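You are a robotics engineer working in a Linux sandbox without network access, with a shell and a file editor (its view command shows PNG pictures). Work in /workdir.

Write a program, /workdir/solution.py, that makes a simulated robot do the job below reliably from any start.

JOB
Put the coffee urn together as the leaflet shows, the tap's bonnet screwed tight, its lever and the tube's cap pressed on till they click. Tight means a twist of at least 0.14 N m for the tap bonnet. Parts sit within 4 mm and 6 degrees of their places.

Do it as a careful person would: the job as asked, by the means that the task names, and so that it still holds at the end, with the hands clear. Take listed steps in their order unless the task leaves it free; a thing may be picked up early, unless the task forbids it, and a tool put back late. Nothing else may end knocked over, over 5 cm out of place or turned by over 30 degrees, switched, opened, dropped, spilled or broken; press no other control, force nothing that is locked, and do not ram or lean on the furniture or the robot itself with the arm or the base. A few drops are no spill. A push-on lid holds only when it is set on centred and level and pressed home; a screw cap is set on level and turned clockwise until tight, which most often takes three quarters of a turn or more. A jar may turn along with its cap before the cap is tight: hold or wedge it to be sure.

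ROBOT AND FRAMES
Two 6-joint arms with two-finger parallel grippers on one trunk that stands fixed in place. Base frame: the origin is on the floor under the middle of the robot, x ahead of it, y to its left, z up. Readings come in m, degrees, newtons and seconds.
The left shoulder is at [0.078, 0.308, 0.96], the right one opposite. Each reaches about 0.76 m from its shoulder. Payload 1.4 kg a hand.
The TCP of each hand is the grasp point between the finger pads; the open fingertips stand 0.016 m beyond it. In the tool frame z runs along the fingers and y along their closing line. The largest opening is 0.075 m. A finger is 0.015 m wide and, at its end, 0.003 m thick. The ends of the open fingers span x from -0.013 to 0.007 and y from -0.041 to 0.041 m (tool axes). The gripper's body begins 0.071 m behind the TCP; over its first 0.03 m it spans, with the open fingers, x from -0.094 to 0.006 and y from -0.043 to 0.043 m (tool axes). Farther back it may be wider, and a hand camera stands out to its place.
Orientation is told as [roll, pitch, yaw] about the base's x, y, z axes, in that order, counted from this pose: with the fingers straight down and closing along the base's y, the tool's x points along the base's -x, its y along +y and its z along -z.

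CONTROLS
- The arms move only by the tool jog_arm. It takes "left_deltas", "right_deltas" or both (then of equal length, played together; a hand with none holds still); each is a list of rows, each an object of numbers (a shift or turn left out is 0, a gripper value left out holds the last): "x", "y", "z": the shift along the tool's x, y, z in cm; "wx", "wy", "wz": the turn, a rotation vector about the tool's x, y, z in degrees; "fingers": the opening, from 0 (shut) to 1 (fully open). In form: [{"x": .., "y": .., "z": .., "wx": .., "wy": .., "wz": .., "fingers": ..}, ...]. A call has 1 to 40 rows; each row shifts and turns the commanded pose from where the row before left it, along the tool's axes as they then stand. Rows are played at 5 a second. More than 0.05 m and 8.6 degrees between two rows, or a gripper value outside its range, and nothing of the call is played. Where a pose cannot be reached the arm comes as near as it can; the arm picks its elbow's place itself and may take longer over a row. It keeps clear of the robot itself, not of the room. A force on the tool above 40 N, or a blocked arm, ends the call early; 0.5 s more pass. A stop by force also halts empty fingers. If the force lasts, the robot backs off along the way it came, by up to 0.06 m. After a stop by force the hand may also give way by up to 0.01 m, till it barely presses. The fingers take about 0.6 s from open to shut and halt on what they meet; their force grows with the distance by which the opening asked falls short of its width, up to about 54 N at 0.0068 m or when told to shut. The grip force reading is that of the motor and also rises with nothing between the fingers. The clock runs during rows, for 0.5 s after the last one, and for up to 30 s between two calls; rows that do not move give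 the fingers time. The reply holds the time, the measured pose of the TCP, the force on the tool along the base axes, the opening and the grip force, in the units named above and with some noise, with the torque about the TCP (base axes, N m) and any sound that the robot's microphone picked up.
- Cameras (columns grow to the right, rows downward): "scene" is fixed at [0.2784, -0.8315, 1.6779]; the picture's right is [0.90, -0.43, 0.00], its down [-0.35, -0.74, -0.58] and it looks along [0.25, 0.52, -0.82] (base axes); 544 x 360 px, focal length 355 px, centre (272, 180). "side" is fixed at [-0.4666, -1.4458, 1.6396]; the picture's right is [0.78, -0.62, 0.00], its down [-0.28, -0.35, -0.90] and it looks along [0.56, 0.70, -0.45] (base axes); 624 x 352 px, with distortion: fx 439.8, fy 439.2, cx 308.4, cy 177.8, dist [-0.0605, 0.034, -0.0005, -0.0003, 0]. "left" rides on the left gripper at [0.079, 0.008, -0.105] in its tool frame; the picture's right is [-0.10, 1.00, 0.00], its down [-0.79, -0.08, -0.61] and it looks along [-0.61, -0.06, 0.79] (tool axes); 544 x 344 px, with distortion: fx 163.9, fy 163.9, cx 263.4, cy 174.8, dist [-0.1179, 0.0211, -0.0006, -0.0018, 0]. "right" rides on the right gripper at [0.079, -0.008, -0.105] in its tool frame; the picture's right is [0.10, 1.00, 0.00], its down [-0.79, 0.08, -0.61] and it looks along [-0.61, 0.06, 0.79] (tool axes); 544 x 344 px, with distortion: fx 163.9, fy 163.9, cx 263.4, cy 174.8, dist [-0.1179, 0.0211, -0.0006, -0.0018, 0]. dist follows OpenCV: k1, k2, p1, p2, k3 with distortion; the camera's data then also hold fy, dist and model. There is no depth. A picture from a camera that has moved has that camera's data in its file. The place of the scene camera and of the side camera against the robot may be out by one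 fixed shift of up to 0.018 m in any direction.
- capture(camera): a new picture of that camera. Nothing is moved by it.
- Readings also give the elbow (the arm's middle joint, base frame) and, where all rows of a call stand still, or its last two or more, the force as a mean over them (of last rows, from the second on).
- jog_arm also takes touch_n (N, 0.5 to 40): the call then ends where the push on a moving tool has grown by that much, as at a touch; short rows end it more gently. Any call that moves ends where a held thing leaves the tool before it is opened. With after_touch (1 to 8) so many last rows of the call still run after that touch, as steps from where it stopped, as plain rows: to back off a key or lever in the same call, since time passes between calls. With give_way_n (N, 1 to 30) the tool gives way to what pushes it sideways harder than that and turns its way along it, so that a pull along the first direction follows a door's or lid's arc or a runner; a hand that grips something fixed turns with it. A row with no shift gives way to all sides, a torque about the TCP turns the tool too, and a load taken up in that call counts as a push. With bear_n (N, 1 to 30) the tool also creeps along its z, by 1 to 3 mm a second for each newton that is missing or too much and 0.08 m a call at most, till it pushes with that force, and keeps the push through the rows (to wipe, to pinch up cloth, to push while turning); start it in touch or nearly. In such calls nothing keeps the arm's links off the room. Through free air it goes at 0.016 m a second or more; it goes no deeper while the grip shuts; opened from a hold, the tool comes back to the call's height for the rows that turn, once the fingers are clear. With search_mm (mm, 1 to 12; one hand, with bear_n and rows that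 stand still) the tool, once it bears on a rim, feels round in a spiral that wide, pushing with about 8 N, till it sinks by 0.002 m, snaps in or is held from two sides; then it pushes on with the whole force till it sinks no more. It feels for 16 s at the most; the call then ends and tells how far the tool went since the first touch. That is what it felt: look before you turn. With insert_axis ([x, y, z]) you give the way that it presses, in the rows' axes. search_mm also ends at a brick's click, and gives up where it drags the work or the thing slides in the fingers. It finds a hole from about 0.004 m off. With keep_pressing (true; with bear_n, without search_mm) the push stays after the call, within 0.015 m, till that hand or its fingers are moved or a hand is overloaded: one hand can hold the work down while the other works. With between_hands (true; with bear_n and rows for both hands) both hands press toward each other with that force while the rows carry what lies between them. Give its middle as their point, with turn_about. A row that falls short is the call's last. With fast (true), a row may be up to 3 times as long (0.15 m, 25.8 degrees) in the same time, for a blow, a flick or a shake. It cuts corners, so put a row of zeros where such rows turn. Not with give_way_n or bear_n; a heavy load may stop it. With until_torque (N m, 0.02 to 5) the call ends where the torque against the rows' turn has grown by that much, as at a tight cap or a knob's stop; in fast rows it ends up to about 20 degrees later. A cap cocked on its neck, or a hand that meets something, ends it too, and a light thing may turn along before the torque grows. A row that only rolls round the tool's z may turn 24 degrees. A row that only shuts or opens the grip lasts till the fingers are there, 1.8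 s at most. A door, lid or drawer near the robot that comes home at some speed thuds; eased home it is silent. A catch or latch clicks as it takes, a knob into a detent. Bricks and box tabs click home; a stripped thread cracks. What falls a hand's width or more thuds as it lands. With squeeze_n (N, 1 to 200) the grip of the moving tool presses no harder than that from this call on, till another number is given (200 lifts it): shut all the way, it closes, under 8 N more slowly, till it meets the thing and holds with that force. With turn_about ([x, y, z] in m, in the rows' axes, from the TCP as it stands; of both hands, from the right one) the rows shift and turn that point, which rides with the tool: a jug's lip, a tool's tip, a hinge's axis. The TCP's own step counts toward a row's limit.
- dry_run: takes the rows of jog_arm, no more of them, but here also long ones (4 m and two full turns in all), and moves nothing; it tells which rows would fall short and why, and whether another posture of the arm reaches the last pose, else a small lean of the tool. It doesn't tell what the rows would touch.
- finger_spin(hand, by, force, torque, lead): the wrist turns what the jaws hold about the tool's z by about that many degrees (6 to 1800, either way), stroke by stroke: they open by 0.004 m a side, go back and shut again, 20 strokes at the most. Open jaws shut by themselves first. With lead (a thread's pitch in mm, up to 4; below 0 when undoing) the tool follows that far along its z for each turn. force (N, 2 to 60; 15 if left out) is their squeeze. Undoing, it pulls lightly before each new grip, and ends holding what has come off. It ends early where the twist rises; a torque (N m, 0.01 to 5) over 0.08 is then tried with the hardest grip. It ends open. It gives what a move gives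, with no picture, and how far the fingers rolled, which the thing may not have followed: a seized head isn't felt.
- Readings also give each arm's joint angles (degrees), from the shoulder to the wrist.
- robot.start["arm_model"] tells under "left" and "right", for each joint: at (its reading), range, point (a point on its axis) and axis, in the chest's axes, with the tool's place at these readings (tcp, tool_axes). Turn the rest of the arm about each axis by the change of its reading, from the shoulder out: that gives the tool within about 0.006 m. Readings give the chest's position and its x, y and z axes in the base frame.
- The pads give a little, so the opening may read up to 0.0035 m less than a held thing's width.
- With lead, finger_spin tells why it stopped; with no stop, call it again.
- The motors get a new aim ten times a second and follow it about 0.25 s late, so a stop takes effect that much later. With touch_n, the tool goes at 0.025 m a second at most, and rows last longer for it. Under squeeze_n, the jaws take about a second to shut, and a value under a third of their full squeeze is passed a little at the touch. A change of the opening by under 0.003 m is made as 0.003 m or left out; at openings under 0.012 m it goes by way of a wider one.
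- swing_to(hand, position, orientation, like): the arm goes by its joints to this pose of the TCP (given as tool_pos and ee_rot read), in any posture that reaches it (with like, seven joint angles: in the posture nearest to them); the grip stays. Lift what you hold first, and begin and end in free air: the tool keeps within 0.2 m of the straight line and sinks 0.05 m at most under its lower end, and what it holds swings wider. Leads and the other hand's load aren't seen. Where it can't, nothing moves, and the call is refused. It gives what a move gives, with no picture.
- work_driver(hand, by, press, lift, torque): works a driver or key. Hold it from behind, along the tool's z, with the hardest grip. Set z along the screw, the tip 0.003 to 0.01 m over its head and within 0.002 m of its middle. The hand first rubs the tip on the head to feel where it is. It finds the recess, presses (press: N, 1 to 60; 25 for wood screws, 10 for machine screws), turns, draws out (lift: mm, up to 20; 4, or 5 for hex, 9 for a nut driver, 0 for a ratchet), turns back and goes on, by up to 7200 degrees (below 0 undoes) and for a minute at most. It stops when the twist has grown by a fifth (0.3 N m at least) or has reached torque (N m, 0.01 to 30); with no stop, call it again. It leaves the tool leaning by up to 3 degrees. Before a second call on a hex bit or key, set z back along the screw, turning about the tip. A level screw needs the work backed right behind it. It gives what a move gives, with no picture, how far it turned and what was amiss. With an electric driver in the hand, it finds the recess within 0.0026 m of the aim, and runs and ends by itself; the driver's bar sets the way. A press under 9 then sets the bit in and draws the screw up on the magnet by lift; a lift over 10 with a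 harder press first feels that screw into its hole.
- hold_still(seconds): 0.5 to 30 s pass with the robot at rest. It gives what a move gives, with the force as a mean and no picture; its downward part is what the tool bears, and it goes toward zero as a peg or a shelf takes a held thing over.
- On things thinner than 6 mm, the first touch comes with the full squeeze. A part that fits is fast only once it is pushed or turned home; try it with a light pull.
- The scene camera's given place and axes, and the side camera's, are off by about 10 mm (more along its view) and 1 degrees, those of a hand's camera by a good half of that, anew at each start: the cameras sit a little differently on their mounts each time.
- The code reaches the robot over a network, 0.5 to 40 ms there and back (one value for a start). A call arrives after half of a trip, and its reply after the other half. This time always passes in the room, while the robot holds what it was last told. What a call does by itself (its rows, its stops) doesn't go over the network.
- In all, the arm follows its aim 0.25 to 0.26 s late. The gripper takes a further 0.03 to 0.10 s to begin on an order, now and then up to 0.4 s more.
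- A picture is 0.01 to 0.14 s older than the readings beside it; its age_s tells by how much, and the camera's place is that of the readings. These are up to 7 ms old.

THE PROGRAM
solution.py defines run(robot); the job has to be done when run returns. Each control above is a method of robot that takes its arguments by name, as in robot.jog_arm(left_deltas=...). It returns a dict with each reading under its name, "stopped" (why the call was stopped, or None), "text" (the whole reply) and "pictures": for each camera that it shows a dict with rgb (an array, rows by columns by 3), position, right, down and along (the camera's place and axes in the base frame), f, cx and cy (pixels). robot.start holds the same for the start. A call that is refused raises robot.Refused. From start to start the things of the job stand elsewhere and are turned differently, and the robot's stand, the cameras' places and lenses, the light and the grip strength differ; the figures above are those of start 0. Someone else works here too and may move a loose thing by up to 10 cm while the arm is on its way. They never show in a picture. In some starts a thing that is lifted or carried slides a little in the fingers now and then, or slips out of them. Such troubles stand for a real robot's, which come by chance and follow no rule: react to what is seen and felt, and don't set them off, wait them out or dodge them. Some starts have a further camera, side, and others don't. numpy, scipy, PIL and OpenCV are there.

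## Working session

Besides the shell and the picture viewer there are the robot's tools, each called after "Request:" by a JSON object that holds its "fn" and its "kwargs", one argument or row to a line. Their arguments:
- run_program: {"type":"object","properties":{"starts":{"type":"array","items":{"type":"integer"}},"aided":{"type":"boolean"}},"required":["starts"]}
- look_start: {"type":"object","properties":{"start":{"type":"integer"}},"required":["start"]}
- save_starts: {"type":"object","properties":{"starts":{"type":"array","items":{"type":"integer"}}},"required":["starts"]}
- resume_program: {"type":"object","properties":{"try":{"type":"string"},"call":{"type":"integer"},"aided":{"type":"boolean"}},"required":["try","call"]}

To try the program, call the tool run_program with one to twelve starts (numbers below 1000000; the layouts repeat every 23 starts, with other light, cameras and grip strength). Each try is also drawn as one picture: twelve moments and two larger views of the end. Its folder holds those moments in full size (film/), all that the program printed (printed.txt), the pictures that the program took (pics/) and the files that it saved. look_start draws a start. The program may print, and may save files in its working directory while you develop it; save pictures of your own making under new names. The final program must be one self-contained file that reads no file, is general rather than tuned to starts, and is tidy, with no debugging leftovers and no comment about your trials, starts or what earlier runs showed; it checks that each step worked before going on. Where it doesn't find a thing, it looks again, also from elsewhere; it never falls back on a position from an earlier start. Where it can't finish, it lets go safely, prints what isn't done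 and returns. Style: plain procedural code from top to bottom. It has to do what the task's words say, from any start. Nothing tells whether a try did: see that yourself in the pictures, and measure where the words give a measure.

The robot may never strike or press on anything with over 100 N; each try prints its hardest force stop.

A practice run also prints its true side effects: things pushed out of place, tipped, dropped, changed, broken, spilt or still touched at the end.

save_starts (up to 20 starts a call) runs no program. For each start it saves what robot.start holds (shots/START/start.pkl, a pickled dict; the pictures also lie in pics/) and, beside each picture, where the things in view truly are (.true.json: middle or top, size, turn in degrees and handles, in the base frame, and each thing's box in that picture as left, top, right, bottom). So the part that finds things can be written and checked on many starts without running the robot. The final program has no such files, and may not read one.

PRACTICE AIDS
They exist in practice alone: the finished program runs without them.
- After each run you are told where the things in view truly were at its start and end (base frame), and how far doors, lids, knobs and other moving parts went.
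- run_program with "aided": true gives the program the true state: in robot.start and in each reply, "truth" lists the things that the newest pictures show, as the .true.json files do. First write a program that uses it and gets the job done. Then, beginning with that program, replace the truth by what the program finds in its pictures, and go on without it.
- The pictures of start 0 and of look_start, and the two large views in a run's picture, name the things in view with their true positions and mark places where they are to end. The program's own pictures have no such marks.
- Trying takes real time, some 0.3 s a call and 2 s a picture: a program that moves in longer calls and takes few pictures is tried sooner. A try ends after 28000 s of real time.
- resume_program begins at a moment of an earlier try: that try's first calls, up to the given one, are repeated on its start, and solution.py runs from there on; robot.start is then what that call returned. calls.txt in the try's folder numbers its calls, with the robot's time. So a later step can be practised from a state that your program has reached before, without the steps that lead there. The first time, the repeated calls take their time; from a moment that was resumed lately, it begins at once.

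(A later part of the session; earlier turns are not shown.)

```bash
cd /workdir && cat src/a_geometry.py src/b_shapes.py src/c_state.py
```

```text
"""Put the coffee urn together as the leaflet shows.

Poses are 4 x 4 matrices in the base frame (m), angles are in degrees, and the shapes of the things are given in mm.
"""
import cv2
import numpy as np
from scipy.ndimage import maximum_filter
from scipy.spatial import ConvexHull
from scipy.spatial.transform import Rotation

TABLE = 0.74
SIDE = {"left": 1, "right": -1}
OTHER = {"left": "right", "right": "left"}
UP = np.array([0.0, 0.0, 1.0])
OPEN = 0.075
RANDOM = np.random.default_rng(1)


# ---------------------------------------------------------------- poses

def shift(x=0.0, y=0.0, z=0.0):
    x, y, z = np.broadcast_arrays(x, y, z)
    pose = np.tile(np.eye(4), x.shape + (1, 1))
    pose[..., 0, 3], pose[..., 1, 3], pose[..., 2, 3] = x, y, z
    return pose


def turn(axis, degrees):
    angle = np.radians(degrees)
    i, j = {"x": (1, 2), "y": (2, 0), "z": (0, 1)}[axis]
    pose = np.tile(np.eye(4), np.shape(angle) + (1, 1))
    pose[..., i, i] = pose[..., j, j] = np.cos(angle)
    pose[..., j, i], pose[..., i, j] = np.sin(angle), -np.sin(angle)
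    return pose


def nudge(six):
    """The pose made of a shift (m) and a rotation vector (radians)."""
    pose = shift(six[..., 0], six[..., 1], six[..., 2])
    pose[..., :3, :3] = Rotation.from_rotvec(six[..., 3:]).as_matrix()
    return pose


def apart(a, b):
    """The shift and the rotation vector, in the axes of a, that lead from a to b."""
    step = inverse(a) @ b
    return np.concatenate([step[..., :3, 3], Rotation.from_matrix(step[..., :3, :3]).as_rotvec()], -1)


def inverse(pose):
    back = np.tile(np.eye(4), pose.shape[:-2] + (1, 1))
    back[..., :3, :3] = np.swapaxes(pose[..., :3, :3], -1, -2)
    back[..., :3, 3:] = -back[..., :3, :3] @ pose[..., :3, 3:]
    return back


def carry(pose, points):
    return points @ np.swapaxes(pose[..., :3, :3], -1, -2) + pose[..., None, :3, 3]


def length(v):
    return np.linalg.norm(v, axis=-1)


def unit(v):
    return v / (length(v)[..., None] + 1e-12)


def bearing(v):
    return np.degrees(np.arctan2(v[..., 1], v[..., 0]))


def wrap(degrees):
    return (degrees + 180) % 360 - 180


def standing(x, y, yaw=0.0, z=TABLE):
    return shift(x, y, z) @ turn("z", yaw)


def lies(pose):
    return pose[2, 2] < 0.5


def pointing(heading, pitch=0.0, roll=0.0):
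    """Tool axes: the camera looks toward the heading, and the fingers lean that way from straight down by the pitch."""
    return turn("z", heading) @ turn("y", 180 - np.asarray(pitch)) @ turn("z", roll)


# ---------------------------------------------------------------- arms

LOW = np.array([-148.0, -88.0, 22.0, -88.0, 2.0, -118.0])
HIGH = np.array([173.0, 118.0, 175.0, 88.0, 178.0, 118.0])
STIFFNESS = np.array([400.0, 400.0, 400.0, 15.0, 15.0, 15.0])
UPPER_ARM, FOREARM, WRIST = 0.264, (0.245, 0.06), 0.074
WRIST_TO_TOOL = turn("y", 180) @ shift(0.044, 0, 0.1663)


def shoulder(hand):
    return np.array([0.06, 0.3 * SIDE[hand], 0.96])


def links(hand, q):
    """The poses of upper arm, forearm, wrist and tool for joint angles q (one set or many)."""
    s, q = SIDE[hand], np.moveaxis(np.asarray(q, float), -1, 0)
    upper = shift(*shoulder(hand)) @ turn("z", -s * q[0]) @ shift(0.02) @ turn("y", q[1])
    fore = upper @ shift(z=UPPER_ARM) @ turn("y", q[2] - 90)
    wrist = fore @ shift(FOREARM[0], 0, FOREARM[1]) @ turn("y", q[3] - 90) @ shift(z=-WRIST)
    return upper, fore, wrist, wrist @ turn("x", s * (q[4] - 90)) @ turn("z", s * q[5]) @ WRIST_TO_TOOL


def joints_for(hand, tool):
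    """The joint angles at which the tool reads this pose (one or many); nan where it is too far."""
    s, flange = SIDE[hand], tool @ inverse(WRIST_TO_TOOL)
    centre = flange[..., :3, 3] - shoulder(hand)
    m = turn("z", -bearing(centre)) @ flange
    pitch = np.arctan2(m[..., 0, 2], m[..., 2, 2])
    out, up = length(centre[..., :2]) - 0.02 + WRIST * np.sin(pitch), centre[..., 2] + WRIST * np.cos(pitch)
    fore = np.hypot(*FOREARM)
    cosine = (out ** 2 + up ** 2 - UPPER_ARM ** 2 - fore ** 2) / (2 * UPPER_ARM * fore)
    bend = np.arccos(np.where(np.abs(cosine) <= 1, cosine, np.nan))
    lift = np.arctan2(out, up) - np.arctan2(fore * np.sin(bend), UPPER_ARM + fore * np.cos(bend))
    elbow = bend + np.arctan2(FOREARM[1], FOREARM[0])
    return np.degrees(np.stack([-s * np.radians(bearing(centre)), lift, elbow, pitch + np.pi - lift - elbow,
                                np.pi / 2 - s * np.arcsin(np.clip(m[..., 1, 2], -1, 1)),
                                s * np.arctan2(m[..., 1, 0], m[..., 1, 1])], -1))


def slack(q):
    """Degrees left to the nearest joint limit."""
    return np.nan_to_num(np.minimum(q - LOW, HIGH - q).min(-1), nan=-99.0)


def hand_balls(width):
    """Balls (x, y, z, radius in the tool's axes) that make up the fingers, the gripper and the camera."""
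    balls = [(72, 0, -112, 25), (80, 0, -120, 20), (45, 0, -124, 11), (20, 0, -124, 11), (-44, 0, -118, 32), (-44, 0, -148, 32)]
    balls += [(x, y, -84, 17) for x in (-78, -55, -32, -10) for y in (-28, 0, 28)] + [(-4, y, -68, 10) for y in (-36, -18, 0, 18, 36)]
    for z in (14.5, 8, 1, -7, -17, -29, -42, -55):
        half = 1.5 + 0.15 * (14.5 - z)
        back, front = np.interp(z, [-60, -4, 16], [-65, -13, -5]), np.interp(z, [-4, 16], [7, 4])
        balls += [(x, s * (500 * width + half), z, half) for x in np.linspace(back + half, front - half, 3) for s in (-1, 1)]
    return np.array(balls) / 1000


ARM_BALLS = [np.array(b) / 1000 for b in (
    [(0, 0, z, 48) for z in (0, 66, 132, 198, 264)],
    [(x, 0, 60, 40) for x in (45, 95, 145, 195, 245)],
    [(0, 0, 0, 36), (30, 0, 0, 36), (62, 0, 0, 35), (45, 0, 45, 35)])]


# ---------------------------------------------------------------- the things

# How the inside of an edge looks against its outside: weights on the step in red, green and blue going outward.
DARK, PALE, GREY, RED, DEEP_RED, BLUE, ANY = range(7)
CUES = np.array([[1 / 3, 1 / 3, 1 / 3], [-0.7, 0, 0], [-0.8, 1.3, -0.5], [-0.8, 0.8, 0], [-0.4, 1, 0], [0, 1.5, -1.5], [0, 0, 0]], np.float32)


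def tube(radius, z0, z1, bore=0.0, at=np.eye(4), **edges):
    """A round solid. Its edges that show: sides, top and bottom (against the background), lip (all the top),
    collar (the near half of the top), hole, bead (a rolled rim), band (a painted ring)."""
    return dict(at=at @ shift(z=(z0 + z1) / 2000), size=np.array([radius, radius, (z1 - z0) / 2, radius, bore or -999]) / 1000, edges=edges)


def block(half_x, half_y, z0, z1, at=np.eye(4), **edges):
    """A square solid. Its edges that show: sides and top (against the background), lip (all the top)."""
    return dict(at=at @ shift(z=(z0 + z1) / 2000), size=np.array([half_x, half_y, (z1 - z0) / 2, 9999, -999]) / 1000, edges=edges)


def all_round(cue):
    return dict(sides=cue, top=cue, bottom=cue)


URN, BOARD, PLUNGER, SPRING, BONNET, LEVER = "coffee urn", "tap parts board", "tap plunger", "tap spring", "tap bonnet", "tap lever"
GLASS, CAP, STEM, BASKET, SPREADER, LID = "sight tube", "tube cap", "pump stem", "coffee basket", "spreader plate", "urn lid"
LEAFLET = "leaflet"
WIDE, INNER = (BASKET, SPREADER, LID), (STEM, BASKET, SPREADER, LID)
TAP, GAUGE = shift(0.165), shift(0.0705, 0.1)
ALONG_X, ALONG_Y = turn("y", 90), turn("x", -90)
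URN_BODY = [tube(91.8, 257.5, 260.3, 86, bead=ANY), tube(88, 54, 257.5, 86), tube(93.2, 0, 54, sides=DARK, bottom=DARK, collar=DARK)]
SHAPES = {
    URN: URN_BODY + [tube(15, 73, 114.6, 11, at=TAP, sides=DARK, top=DARK), tube(6.6, 47.1, 66, at=TAP, sides=DARK, bottom=DARK),
                     tube(11, 66, 76, at=TAP), tube(8, 86, 152, at=shift(z=0.085) @ ALONG_X),
                     tube(11.7, 221, 246, 7, at=GAUGE), tube(11.7, 70, 97, 7, at=GAUGE)]
    + [block(12, 4, z, z + 9, at=turn("z", bearing(GAUGE[:2, 3])) @ shift(0.099)) for z in (76, 226)]
    + [tube(6.1, -25, 25, at=shift(0, s * 0.122, 0.2158) @ ALONG_X, sides=DARK) for s in (-1, 1)]
    + [tube(6.1, -14, 14, at=shift(x, s * 0.103, 0.2158) @ ALONG_Y, sides=DARK) for s in (-1, 1) for x in (-0.031, 0.031)],
    BOARD: [block(110, 25, 0, 22.2, lip=PALE)],
    PLUNGER: [tube(10, 5, 18.7, sides=RED, top=RED), tube(8, 0, 5, bottom=RED), tube(4.6, 18.7, 53.5, sides=ANY, top=ANY)],
    SPRING: [tube(7.8, 0, 16, 5.5, **all_round(DARK))],
    LEVER: [tube(9.7, 0, 15.4, sides=RED, bottom=RED), block(4.3, 7.9, 15.4, 28, sides=RED), block(4.3, 9.1, 28, 40, sides=RED),
            block(4.3, 10.4, 40, 52, sides=RED, top=RED)],
    GLASS: [tube(6, 0, 175, sides=BLUE, top=BLUE)],
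    BONNET: [tube(20.9, 0, 17.8, **all_round(DARK))],
    CAP: [tube(14.6, 0, 24, **all_round(DARK))],
    STEM: [tube(27.4, 0, 10.2, lip=PALE), tube(4.9, 10.2, 190, sides=ANY, top=ANY), tube(13, 110, 112.6, lip=ANY)],
    BASKET: [tube(70.6, 60, 62.7, 66, lip=GREY), tube(69.3, 2, 60, 66), tube(66, 0, 3), tube(9, 3, 70.5, 5.2, hole=DARK)],
    SPREADER: [tube(71.6, 0, 3.8, lip=PALE), tube(15.2, 3.8, 16, 9.2, hole=DARK)],
    LID: [tube(94.3, 0, 11.6, lip=GREY), tube(60, 11.6, 20), tube(30, 20, 25), tube(9, 25, 33.4), tube(16.9, 33.4, 48, **all_round(DARK))],
    LEAFLET: [block(210, 149, -3, 0, at=shift(z=0.002) @ turn("x", 62) @ shift(0, 0.149), lip=PALE), block(210, 25, 0, 250, at=shift(0, 0.17))],
}
UP_CLOSE = {GLASS: [tube(6, 0, 175, **all_round(BLUE))] + [tube(6, z - 1, z + 1, band=RED) for z in np.linspace(44, 131.8, 5)],
            BASKET: [tube(70.3, 59.8, 62.3, 67.1, lip=ANY, hole=DARK), tube(9, 3, 70.4, 4.7, hole=DARK)],
            LID: [tube(94.4, 0, 12, lip=ANY), tube(17, 33.5, 47.5, **all_round(DARK))]}
IN_HAND = {**UP_CLOSE, LEVER: [tube(9.7, 0, 15.4, bottom=DEEP_RED)], BASKET: [tube(69.6, 1.7, 60, sides=ANY, bottom=ANY)]}
ON_BOARD = {PLUNGER: shift(-0.085, 0, 0.022), SPRING: shift(-0.03, 0, 0.022), LEVER: standing(0.028, 0, 90, 0.022), GLASS: shift(0.085, 0, 0.004)}
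SURROUNDINGS = [block(3000, 3000, -500, 0, at=shift(z=TABLE)), block(170, 400, -500, 0, at=shift(0, 0, 0.91))]


# ---------------------------------------------------------------- what the program knows
#
# One Kalman filter holds the poses of the things together with the errors of the arms and the cameras. Every
# picture corrects both, so the arms grow more exact as they work.

NOW = {}      # the robot, its newest readings and joint angles, the filter's covariance
POSE = {}     # name -> pose in the axes of what carries it
ON = {}       # name -> the thing or hand that carries it; None for the room
BENT = {}     # "<hand> joints", "<hand> sag" -> six joint errors in degrees
HELD = {}     # hand -> thing
ASTRAY = set()  # the things that are not where POSE has them
DROPPED = set()  # the things that have slipped out of a hand, and may have turned over
SLOTS = list(SHAPES) + ["scene camera", "side camera"] + [f"{hand} {part}" for hand in SIDE for part in ("base", "joints", "sag", "drift", "camera")]
SLOT = {name: slice(6 * k, 6 * k + 6) for k, name in enumerate(SLOTS)}


class Trouble(Exception):
    """A step did not work."""


def doubt(across, up, tilt, spin, pose=np.eye(4)):
    """The covariance of a pose from its standard deviations in mm and degrees."""
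    axes = np.kron(np.eye(2), pose[:3, :3])
    return axes.T @ np.diag(np.r_[np.array([across, across, up]) / 1000, np.radians([tilt, tilt, spin])] ** 2) @ axes


DRIFT = doubt(0.8, 0.8, 0.15, 0.15)


def set_doubt(name, covariance):
    NOW["doubt"][SLOT[name], :] = NOW["doubt"][:, SLOT[name]] = 0
    NOW["doubt"][SLOT[name], SLOT[name]] = covariance


def add_doubt(name, covariance):
    NOW["doubt"][SLOT[name], SLOT[name]] += covariance


def believe(name, pose, covariance, on=None):
    POSE[name], ON[name] = pose, on
    set_doubt(name, covariance)


def doubt_the_robot():
    """Forget how well the arms and cameras are known."""
    for hand in SIDE:
        set_doubt(f"{hand} base", doubt(7, 4, 0.8, 0.3))
        set_doubt(f"{hand} joints", np.diag(np.square([0.7, 0.8, 0.8, 2.5, 2.5, 3.5])))
        set_doubt(f"{hand} sag", np.eye(6) * 0.5 ** 2)
        set_doubt(f"{hand} drift", DRIFT)
        set_doubt(f"{hand} camera", doubt(4, 5, 0.6, 0.6))


def call(control, **arguments):
    try:
        reply = getattr(NOW["robot"], control)(**arguments)
    except NOW["robot"].Refused as refusal:
        raise Trouble(f"{control} was refused: {refusal}")
    if "left_tool_pos" in reply:
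        take_readings(reply)
    NOW["clicks"] += any(line.startswith("heard") and ("snap" in line or "click" in line) for line in reply["text"].splitlines())
    return reply


def take_readings(reply):
    NOW["reading"] = reply
    for hand in SIDE:
        q = joints_for(hand, read_tool(hand))
        set_angles(hand, q if q[2] > 30 else np.delete(reading(hand, "joint angles"), 2))


def set_angles(hand, q):
    """The arm stands at q now. What was learnt of its local error fades with the way it has come."""
    keep, slot = np.exp(-length(q - NOW.get(hand, q)) / 40), SLOT[f"{hand} drift"]
    POSE[f"{hand} drift"] = nudge(keep * apart(np.eye(4), POSE[f"{hand} drift"]))
    NOW["doubt"][slot, :] *= keep
    NOW["doubt"][:, slot] *= keep
    add_doubt(f"{hand} drift", (1 - keep ** 2) * DRIFT)
    NOW[hand] = q


def reading(hand, name):
    return np.array(NOW["reading"][f"{hand}_{name}"], float)


def read_tool(hand):
    roll, pitch, yaw = reading(hand, "ee_rot")
    return shift(*reading(hand, "tool_pos")) @ turn("z", yaw) @ turn("y", pitch) @ turn("x", roll) @ turn("y", 180)


def angles(hand):
    return NOW[hand]


def opening(hand):
    return float(reading(hand, "gripper_width"))


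def levers(q):
    """How the six sag figures bend the six joints at angles q."""
    a = np.radians(q)
    upper, fore, wrist = np.sin(a[..., 1]), np.sin(a[..., 1] + a[..., 2]), np.sin(a[..., 1] + a[..., 2] + a[..., 3])
    matrix = np.zeros(a.shape + (6,))
    for k, (joint, lever) in enumerate([(1, upper), (1, fore), (2, fore), (2, wrist), (3, wrist), (4, np.cos(a[..., 4]))]):
        matrix[..., joint, k] = lever
    return matrix


def true_tool(hand, q):
    """Where the tool truly is when the joints read q."""
    bent = q + BENT[f"{hand} joints"] + levers(q) @ BENT[f"{hand} sag"]
    return POSE[f"{hand} base"] @ shift(*-shoulder(hand)) @ links(hand, bent)[3] @ POSE[f"{hand} drift"]


def tool_pose(hand):
    return true_tool(hand, angles(hand))


def aim(hand, tool):
    """The joint readings at which the tool truly has this pose (one or many); nan where it is too far."""
    q = joints_for(hand, shift(*shoulder(hand)) @ inverse(POSE[f"{hand} base"]) @ tool @ inverse(POSE[f"{hand} drift"])) - BENT[f"{hand} joints"]
    return q - levers(q) @ BENT[f"{hand} sag"]


def as_read(hand, tool):
    """The pose to command so that the tool truly gets this one."""
    q = aim(hand, tool)
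    return links(hand, q)[3] if np.isfinite(q).all() else tool @ inverse(tool_pose(hand)) @ read_tool(hand)


def pose_of(name):
    if name is None:
        return np.eye(4)
    return tool_pose(name) if name in SIDE else pose_of(ON[name]) @ POSE[name]


def sure(name):
    return name is None or name in SIDE or name in POSE and name not in ASTRAY and sure(ON[name])


def adjoint(pose):
    matrix = np.kron(np.eye(2), pose[:3, :3])
    matrix[:3, 3:] = np.cross(pose[:3, 3], pose[:3, :3].T).T
    return matrix


def influence(name):
    """How the errors in the filter move this thing, camera or tool, in its own axes."""
    matrix = np.zeros((6, 6 * len(SLOTS)))
    if name in SIDE:
        q, tool = angles(name), tool_pose(name)
        by_joint = apart(tool, true_tool(name, q + 0.01 * np.eye(6))).T / 0.01
        matrix[:, SLOT[f"{name} base"]] = adjoint(inverse(tool) @ POSE[f"{name} base"])
        matrix[:, SLOT[f"{name} joints"]], matrix[:, SLOT[f"{name} sag"]] = by_joint, by_joint @ levers(q)
        matrix[:, SLOT[f"{name} drift"]] = np.eye(6)
    elif name is not None:
        matrix = adjoint(inverse(POSE[name])) @ influence(ON[name])
        matrix[:, SLOT[name]] += np.eye(6)
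    return matrix


def relative(origin, name):
    """The pose of one against the other, and how the errors in the filter move it."""
    pose = inverse(pose_of(origin)) @ pose_of(name)
    return pose, influence(name) - adjoint(inverse(pose)) @ influence(origin)


def hand_over(name, carrier):
    """From now on the thing moves with this hand or thing."""
    change = np.eye(6 * len(SLOTS))
    POSE[name], change[SLOT[name]] = relative(carrier, name)
    ON[name], NOW["doubt"] = carrier, change @ NOW["doubt"] @ change.T


def correct(origin, name, measured, weight, ahead=0.0):
    """Take in a measurement of one against the other, given as a pose and a small step ahead of it.
    The weight is the inverse of its covariance and may be singular."""
    done = np.zeros(6 * len(SLOTS))
    for _ in range(3):
        pose, matrix = relative(origin, name)
        gain = NOW["doubt"] @ matrix.T @ np.linalg.solve(weight @ matrix @ NOW["doubt"] @ matrix.T + np.eye(6), weight)
        step = gain @ (matrix @ done - apart(measured, pose) + ahead) - done
        done += step
        for key in POSE:
            POSE[key] = POSE[key] @ nudge(step[SLOT[key]])
        for key in BENT:
            BENT[key] = BENT[key] + step[SLOT[key]]
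    NOW["doubt"] -= gain @ matrix @ NOW["doubt"]
    NOW["doubt"] = (NOW["doubt"] + NOW["doubt"].T) / 2


def camera_place(picture):
    pose = shift(*picture["position"])
    pose[:3, :3] = Rotation.from_matrix(np.c_[picture["right"], picture["down"], picture["along"]]).as_matrix()
    return pose


def begin(robot):
    for store in (NOW, POSE, ON, BENT, HELD, ASTRAY, DROPPED):
        store.clear()
    NOW.update(robot=robot, clicks=0, doubt=np.zeros((6 * len(SLOTS),) * 2))
    for hand in SIDE:
        POSE[f"{hand} base"], POSE[f"{hand} drift"] = shift(*shoulder(hand)), np.eye(4)
        BENT[f"{hand} joints"], BENT[f"{hand} sag"] = np.zeros(6), np.zeros(6)
    take_readings(robot.start)
    for camera, picture in robot.start["pictures"].items():
        if camera in SIDE:
            POSE[f"{camera} camera"], ON[f"{camera} camera"] = inverse(read_tool(camera)) @ camera_place(picture), camera
        elif f"{camera} camera" in SLOT:
            believe(f"{camera} camera", camera_place(picture), doubt(13, 18, 1, 1))
    doubt_the_robot()
```

```bash
cd /workdir && cat src/d_vision.py src/d_vision2.py
```

```text
# ---------------------------------------------------------------- edges in pictures

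def project(picture, points):
    """Pixels of points given in the camera's axes; far outside the picture for what it cannot see."""
    depth = np.maximum(points[..., 2], 1e-3)
    x, y = points[..., 0] / depth, points[..., 1] / depth
    k1, k2, p1, p2, k3 = map(float, picture.get("dist", np.zeros(5)))
    r = np.minimum(x * x + y * y, 9)
    scale = 1 + r * (k1 + r * (k2 + r * k3))
    u = (x * scale + 2 * p1 * x * y + p2 * (r + 2 * x * x)) * picture["f"] + (picture["cx"] - 0.5)
    v = (y * scale + 2 * p2 * x * y + p1 * (r + 2 * y * y)) * picture.get("fy", picture["f"]) + (picture["cy"] - 0.5)
    return np.clip(np.stack([u, v], -1), -9000, 9000)


def colours(image, pixels):
    flat = pixels.reshape(-1, 2).astype(np.float32)
    grid = np.resize(flat, (len(flat) // 1000 + 1, min(len(flat), 1000) or 1, 2))
    values = cv2.remap(image, grid, None, cv2.INTER_LINEAR)
    return values.reshape((-1,) + image.shape[2:])[:len(flat)].reshape(pixels.shape[:-1] + image.shape[2:])


def edge_samples(solids, spacing):
    """Points on the edges of solids. Each has a place, a direction and the normals of the two faces that meet there.
    A point on a round side has the axis as its place, and a radius: it goes round with the eye."""
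    rows, (ex, ey, ez) = [], np.eye(3)

    def add(solid, cue, place, along, first, second, outward, rule, radius=0.0):
        place = np.atleast_2d(place)
        vectors = [np.broadcast_to(v, place.shape) @ solid["at"][:3, :3].T for v in (along, first, second, outward)]
        rows.append([carry(solid["at"], place)] + vectors + [np.full(len(place), v) for v in (cue, rule, radius)])

    def spread(half):
        count = int(np.clip(2 * half / spacing, 2, 40))
        return ((np.arange(count) + 0.5) / count * 2 - 1)[:, None] * half

    def ring(r):
        around = np.linspace(0, 2 * np.pi, int(np.clip(2 * np.pi * r / spacing, 10, 90)), endpoint=False)[:, None]
        return np.cos(around) * ex + np.sin(around) * ey

    for solid in solids:
        hx, hy, hz, radius, bore = solid["size"]
        for kind, cue in solid["edges"].items():
            rule, end = {"lip": "always", "hole": "always", "collar": "facing"}.get(kind, "contour"), -ez if kind == "bottom" else ez
            if radius < 1 and kind == "sides":
                for side in (-1, 1):
                    add(solid, cue, spread(hz) * ez, ez, ex, ex, 0 * ez, "always", side * radius)
            elif radius < 1 and kind == "bead":
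                for side in (-1, 1):
                    add(solid, cue, (radius - hz) * ring(radius), np.cross(ez, ring(radius)), ex, ex, 0 * ez, "always", side * hz)
            elif radius < 1 and kind == "band":
                for side in (-1, 1):
                    out = ring(2 * radius)
                    add(solid, cue, radius * out + side * hz * ez, np.cross(ez, out), out, out, side * ez, "facing")
            elif radius < 1:
                r = bore if kind == "hole" else radius
                out = ring(r)
                add(solid, cue, r * out + hz * end, np.cross(ez, out), out, end, {"always": out, "facing": ez}.get(rule, out + end), rule)
            else:
                for out, along, a, b in ((ex, ey, hx, hy), (ey, -ex, hy, hx), (-ex, -ey, hx, hy), (-ey, ex, hy, hx)):
                    if kind == "sides":
                        add(solid, cue, a * out + b * along + spread(hz) * ez, ez, out, along, out + along, rule)
                    else:
                        add(solid, cue, a * out + spread(b) * along + hz * end, along, out, end, out + end * (rule == "contour"), rule)
    return dict(zip(("place", "along", "first", "second", "outward", "cue", "rule", "radius"), map(np.concatenate, zip(*rows))))


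def finger_edges(width):
    """The inner and outer edges of the fingertips and their ends, in the tool's axes."""
    lines = [((-6, 0, 10), (-34, 0, -29), (-1, -1, 0), 12), ((5, 4, 13), (6, 7.9, -10), (1, 1, 0), 10), ((4.8, 0.8, 16), (4.8, 2.2, 16), (0, 0, 1), 3)]
    rows = []
    for a, b, outward, count in lines:
        for side in (-1, 1):
            place = (np.linspace(a, b, count) + [0, 500 * width, 0]) * [1, side, 1] / 1000
            along, out = np.tile(unit(place[-1] - place[0]), (count, 1)), np.tile(np.multiply(outward, [1.0, side, 1]), (count, 1))
            rows.append([place, along, out, out, out] + [np.full(count, v) for v in (DARK, "always", 0.0)])
    return dict(zip(("place", "along", "first", "second", "outward", "cue", "rule", "radius"), map(np.concatenate, zip(*rows))))


def outline(samples, poses):
    """The edge points of a thing at these poses in the camera's axes: their places in the thing's axes, the outward
    direction square to the edge and the line of sight, and whether the edge shows."""
    sight = inverse(poses)[..., None, :3, 3].astype(np.float32) - samples["place"].astype(np.float32)
    along, radius = samples["along"].astype(np.float32), samples["radius"][:, None].astype(np.float32)
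    toward = sight - (sight * along).sum(-1, keepdims=True) * along
    cosine = np.minimum(np.abs(radius) / (length(toward)[..., None] + 1e-9), 1)
    toward = unit(toward)
    square = np.cross(along, toward)
    out = cosine * toward + np.sign(radius) * np.sqrt(1 - cosine ** 2) * square
    first, second = (sight * samples["first"]).sum(-1) > 0, (sight * samples["second"]).sum(-1) > 0
    shows = np.where(samples["rule"] == "contour", first != second, (samples["rule"] == "always") | first)
    outward = square * np.sign((square * (out + samples["outward"].astype(np.float32))).sum(-1, keepdims=True))
    return samples["place"].astype(np.float32) + np.abs(radius) * out, outward, shows


def contrast(step, level, cue):
    """How well a step in colour across an edge agrees with the cue."""
    return np.where(cue == ANY, length(step) / 2.5, (step * CUES[cue]).sum(-1)) / (level + 30)


def edge_scores(picture, samples, poses, reach):
    """For each pose and edge point, -0.5 to 1 for how well an edge within reach (pixels) agrees; whether it is in the
    clear part of the picture; and whether it faces the camera."""
    places, outward, faces = outline(samples, poses)
    poses = poses.astype(np.float32)
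    points = carry(poses, places)
    across = outward @ np.swapaxes(poses[..., :3, :3], -1, -2) * (length(points)[..., None] * np.float32(reach / picture["f"]))
    pixels = project(picture, points - across), project(picture, points + across)
    inner, outer = (colours(picture["soft" if np.mean(reach) > 2 else "fine"], p) for p in pixels)
    shows = faces & (colours(picture["clear"], pixels[0]) > 250) & (colours(picture["clear"], pixels[1]) > 250)
    return np.clip(contrast(outer - inner, (inner + outer).mean(-1) / 2, samples["cue"]) / 0.22, -0.5, 1), shows, faces


def hidden(solids, eye, points):
    """Which points lie behind one of the solids, seen from the eye."""
    back, size = solids
    start = carry(back, eye[None])
    way = carry(back, points) - start
    way = np.where(np.abs(way) < 1e-9, 1e-9, way)
    a, b = (-size[:, None, :3] - start) / way, (size[:, None, :3] - start) / way
    near, far = np.maximum(np.minimum(a, b).max(-1), 0), np.minimum(np.maximum(a, b).min(-1), 1 - 0.003 / length(way))
    square, middle = (way[..., :2] ** 2).sum(-1), -(way[..., :2] * start[..., :2]).sum(-1)
    middle /= square
    miss = (start[..., :2] ** 2).sum(-1) - square * middle ** 2
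    outer, inner = (np.sqrt(np.maximum(np.maximum(size[:, k, None], 0) ** 2 - miss, 0) / square) for k in (3, 4))
    near, far = np.maximum(near, middle - outer), np.minimum(far, middle + outer)
    return ((near < far) & ((near < middle - inner) | (far > middle + inner))).any(0)


def unhidden(picture, name, samples, pose):
    """Which edge points no thing or arm hides, for a pose of the thing in the camera's axes."""
    if name in SIDE:
        return np.ones(len(samples["cue"]), bool)
    places, outward, _ = outline(samples, pose)
    points, camera = carry(pose, places + 0.0005 * outward), pose_of(picture["camera"])
    others = {other: pose_of(other) for other in SHAPES if sure(other) and other != name}
    arms = [solid for hand in SIDE if ON[picture["camera"]] != hand for solid in arm_solids(hand, angles(hand))]
    return ~hidden(solids_of({**others, name: camera @ pose}, arms), camera[:3, 3], carry(camera, points))


def blank(picture, clear, corners, grow):
    """Blank out what lies between these points, given in the camera's axes."""
    points = np.concatenate([np.linspace(a, corners, 4).reshape(-1, 3) for a in corners[::len(corners) // 12 + 1]] + [corners])
    points = points[points[:, 2] > 0.3 * length(points)]
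    if len(points):
        hull = cv2.convexHull(np.round(project(picture, points)).astype(np.int32))
        cv2.fillConvexPoly(clear, hull, 0)
        cv2.polylines(clear, [hull], True, 0, 2 * grow)


def mask_the_hand(picture):
    """Blank out the picture's border and the camera's own gripper."""
    picture["clear"] = np.pad(np.full(np.subtract(picture["rgb"].shape[:2], 6), 255, np.uint8), 3)
    if ON[picture["camera"]] in SIDE:
        finger = np.array([(5, 0, 16), (-4, 0, 16), (5, 3, 16), (6, 16, -32), (6, 24, -50), (6, 24, -76), (-62, 0, -58), (6, 0, -70)])
        finger = finger + [0, 500 * picture["width"], 0]
        body = [(x, y, z) for x in (-94, 6) for y in (-46, 46) for z in (-60, -105)] + [(-15, y, -135) for y in (-30, 30)]
        for corners in (finger, finger * [1, -1, 1], np.array(body)):
            blank(picture, picture["clear"], carry(inverse(POSE[picture["camera"]]), corners / 1000), 2)


def prepare(camera, picture):
    """A picture, with all that is needed to read it now or later."""
    image = picture["rgb"].astype(np.float32)
    picture = dict(picture, camera=f"{camera} camera", angles={hand: angles(hand) for hand in SIDE}, width=opening(camera) if camera in SIDE else 0,
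                   fine=cv2.GaussianBlur(image, (0, 0), 0.6), soft=cv2.GaussianBlur(image, (0, 0), 1.4))
    mask_the_hand(picture)
    return picture


def photograph(camera):
    return prepare(camera, call("capture", camera=camera)["pictures"][camera])


def motion_in_picture(picture, pose, places):
    """The pixels of points on a thing, and how they move with small shifts and turns of the thing."""
    pixels = project(picture, carry(pose @ nudge(np.r_[np.zeros((1, 6)), 1e-5 * np.eye(6)]), places.astype(float)))
    return pixels[0], np.moveaxis(pixels[1:] - pixels[0], 0, -1) / 1e-5


def nearest_edges(picture, pixels, normals, cue, reach):
    """How far along each normal the edge lies (pixels), and its strength."""
    steps = np.arange(-reach - 1.5, reach + 1.6, 0.5)
    line = pixels[:, None] + steps[:, None] * normals[:, None]
    profile = sum(colours(picture["fine"], line + k * normals[:, None, ::-1] * [-1, 1]) for k in (-0.8, 0, 0.8)) / 3
    strength = contrast(profile[:, 2:] - profile[:, :-2], profile.mean((1, 2))[:, None], cue[:, None])
    peak = (strength[:, 1:-1] >= strength[:, 2:]) & (strength[:, 1:-1] > strength[:, :-2])
    merit = peak * np.clip(strength[:, 1:-1], 0, 0.25) ** 0.7 * np.exp(-0.5 * (steps[2:-2] / (0.8 * reach)) ** 2)
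    best = merit.argmax(1)
    before, at, after = (strength[np.arange(len(best)), best + k] for k in range(3))
    found = merit.max(1) > 0
    return found * (steps[2:-2][best] + 0.25 * (before - after) / np.minimum(before - 2 * at + after, -1e-9)), found * at


def fit(picture, name, expected, covariance, solids=None):
    """Fit the edges of a thing (or of a hand's fingers) to a picture, near its expected pose in the camera's axes.
    Gives the measured pose, its weight, the share of the edge points that agree and their number; None if too little shows."""
    if name in SIDE:
        samples = finger_edges(picture["width"])
        picture = dict(picture, clear=np.full_like(picture["clear"], 255))
    else:
        solids = solids or SHAPES[name]
        gap = min(length(carry(expected, np.array([s["at"][:3, 3] for s in solids]))))
        samples = edge_samples(solids, 2.5 * max(gap, 0.1) / picture["f"])
    prior = np.linalg.inv(covariance + doubt(0.01, 0.01, 0.001, 0.001))

    def showing(pose):
        keep = edge_scores(picture, samples, pose, 1)[1]
        keep = keep & unhidden(picture, name, samples, pose) if keep.any() else keep
        return {key: value[keep] for key, value in samples.items()}

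    best, cloud, part = np.zeros(6), covariance, showing(expected)
    for round_ in range(6):
        if len(part["cue"]) < 8:
            return None
        motion = motion_in_picture(picture, expected @ nudge(best), outline(part, expected)[0])[1]
        spread = np.sqrt(np.einsum("nij,jk,nik->n", motion, cloud, motion).mean())
        if spread < 1.0:
            break
        few = {key: value[::len(value) // 70 + 1] for key, value in part.items()}
        guesses = np.r_[[best], RANDOM.multivariate_normal(best, cloud * 1.5, int(np.clip(200 * spread, 300, 2500)), check_valid="ignore")]
        scores, shows, _ = edge_scores(picture, few, expected @ nudge(guesses), np.clip(spread / 2.5, 1.3, 4))
        order = np.argsort(-(scores * shows).mean(1) + 0.006 * np.einsum("ki,ij,kj->k", guesses, prior, guesses))
        elite = guesses[order[:15]]
        best, cloud = elite[0], 0.35 * (elite - elite[0]).T @ (elite - elite[0]) / 15 + 0.06 * cloud
        part = showing(expected @ nudge(best)) if round_ < 2 else part

    for reach in (3.5, 2.5, 2):
        pose = expected @ nudge(best)
        part = showing(pose)
        if len(part["cue"]) < 8:
            return None
        places, outward, _ = outline(part, pose)
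        pixels, motion = motion_in_picture(picture, pose, places)
        normals = unit(np.einsum("nij,nj->ni", motion[..., :3], part["along"]))[:, ::-1] * [-1, 1]
        normals *= np.sign(np.einsum("ni,nij,nj->n", normals, motion[..., :3], outward))[:, None]
        offset, strength = nearest_edges(picture, pixels, normals, part["cue"], reach)
        # The seventh unknown lets all edges lie a little too far out or in, as blur makes them.
        slope = np.c_[np.einsum("ni,nij->nj", normals, motion), np.ones(len(offset))]
        step, pull = np.zeros(7), np.diag([0.0] * 6 + [1 / 0.35 ** 2])
        for _ in range(4):
            weights = np.clip((strength - 0.025) / 0.08, 0, 1) / (1 + ((offset - slope @ step) / (reach / 3)) ** 2) / (0.25 + len(offset) / 100)
            normal = (slope.T * weights) @ slope + pull
            step = np.linalg.solve(normal + np.pad(prior, (0, 1)), (slope.T * weights) @ offset - np.r_[prior @ best, 0])
        best = apart(expected, pose @ nudge(step[:6]))
    weight = normal[:6, :6] - np.outer(normal[6, :6], normal[6, :6]) / normal[6, 6]
    loose = np.linalg.solve(normal + np.pad(prior, (0, 1)) * 1e-3, (slope.T * weights) @ (offset - slope @ step))
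    agree = (np.abs(offset - slope @ step) < 1.0) & (strength > 0.035)
    return dict(pose=expected @ nudge(best), ahead=loose[:6], weight=weight, share=agree.mean(), count=len(agree), surprise=best @ prior @ best)


# ---------------------------------------------------------------- finding and following the things

SEEN, ABSENT = 0.55, 0.33   # shares of a thing's edges that agree with a picture


def recall(picture):
    """Let the filter's arms stand as they did when the picture was taken."""
    for hand in SIDE:
        set_angles(hand, picture["angles"][hand])


def trial(picture, name, solids=None, move=0.0):
    """Fit a thing where the filter expects it; it may also have made a move of this covariance."""
    expected, matrix = relative(picture["camera"], name)
    return fit(picture, name, expected, matrix @ NOW["doubt"] @ matrix.T + move, solids)


def observe(picture, name, solids=None, moves=()):
    """Correct the filter by a thing in a picture. Gives the share of its edges that agree, and nan if it is out of sight.
    Each move is a covariance and the merit below which it is tried; the thing has made it if that fits much better."""
    def merit(fitted):
        return fitted["share"] - 0.012 * fitted["surprise"]

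    found, made = trial(picture, name, solids), None
    if found is None or name == URN and found["count"] < 60:
        return np.nan
    for move, below in moves:
        other = trial(picture, name, solids, move) if merit(found) < below else None
        if other and other["count"] > 0.7 * found["count"] and merit(other) > max(0.58, merit(found) + 0.08):
            found, made = other, move
    if found["share"] < SEEN or found["surprise"] > 25:
        return min(found["share"], 0.9 * SEEN)
    if made is not None:
        add_doubt(name, made)
    weight = np.linalg.solve(found["weight"] @ doubt(0.2, 0.2, 0.1, 0.1) + np.eye(6), found["weight"])
    correct(picture["camera"], name, found["pose"], weight, found["ahead"])
    return found["share"]


def unexplained(picture, but=()):
    """The picture with the arms and the known things blanked out."""
    clear, back = picture["clear"].copy(), inverse(pose_of(picture["camera"]))
    solids = [(pose_of(other), solid) for other in SHAPES if sure(other) and other not in but for solid in SHAPES[other]]
    solids += [(np.eye(4), solid) for hand in SIDE if ON[picture["camera"]] != hand for solid in arm_solids(hand, angles(hand))]
    for pose, solid in solids:
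        blank(picture, clear, carry(back @ pose, skin(solid)), 1)
    return dict(picture, clear=clear)


def likeness(picture, solids, poses, step):
    """For each pose in the room: the share of the edges that agree with the picture, and the share that is in view."""
    seen, result = (inverse(pose_of(picture["camera"])) @ poses).astype(np.float32), np.zeros((2, len(poses)))
    samples = edge_samples(solids, 0.006)
    middle = carry(seen, samples["place"].mean(0)[None])[:, 0]
    chosen = np.flatnonzero(colours(np.ones_like(picture["clear"]), project(picture, middle)) > 0)
    for count, share in ((14, 1.0), (70, 0.08)):
        few = {key: value[np.linspace(0, len(value) - 1, count).astype(int)] for key, value in samples.items()}
        chosen = chosen[np.argsort(-result[0, chosen])[:int(share * len(chosen)) + 300]]
        result[0] = 0
        for part in np.array_split(chosen, len(chosen) // 2000 + 1) if len(chosen) else ():
            reach = np.clip(0.7 * step * picture["f"] / length(middle[part]), 1.6, 5)[:, None, None]
            scores, shows, faces = edge_scores(picture, few, seen[part], reach)
            result[:, part] = np.array([(scores * shows).sum(1), shows.sum(1)]) / (faces.sum(1) + 1)
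    return result


def seek(name, pictures, solids, step, yaws, blur):
    """The few poses in reach at which the solids, standing upright, agree best with the pictures."""
    grid = np.stack(np.meshgrid(np.arange(-0.1, 1.0, step), np.arange(-1.05, 1.05, step), yaws, indexing="ij"), -1)
    near = np.min([length(grid[..., :2] - shoulder(hand)[:2]) for hand in SIDE], 0)
    free = (near > 0.15) & (near < (0.95 if name == LEAFLET else 0.85))
    poses = standing(*grid[free].T)
    agree, view, sharp = np.zeros((3,) + free.shape)
    for picture in pictures:
        recall(picture)
        maps = np.zeros((2,) + free.shape)
        maps[:, free] = likeness(unexplained(picture), solids, poses, step)
        size = 2 * int(round(blur / step)) + 1
        agree, view, sharp = agree + maximum_filter(maps[0], (size, size, 1)), view + maps[1], sharp + maps[0]
    merit = ((0.8 * agree + 0.2 * sharp) / (view + 1.5))[free]
    best, least = [], max(0.2, 0.7 * merit.max())
    while merit.max() > least and len(best) < 4:
        best.append(poses[merit.argmax()])
        merit[length(poses[:, :2, 3] - best[-1][:2, 3]) < 0.04] = 0
    return best
```

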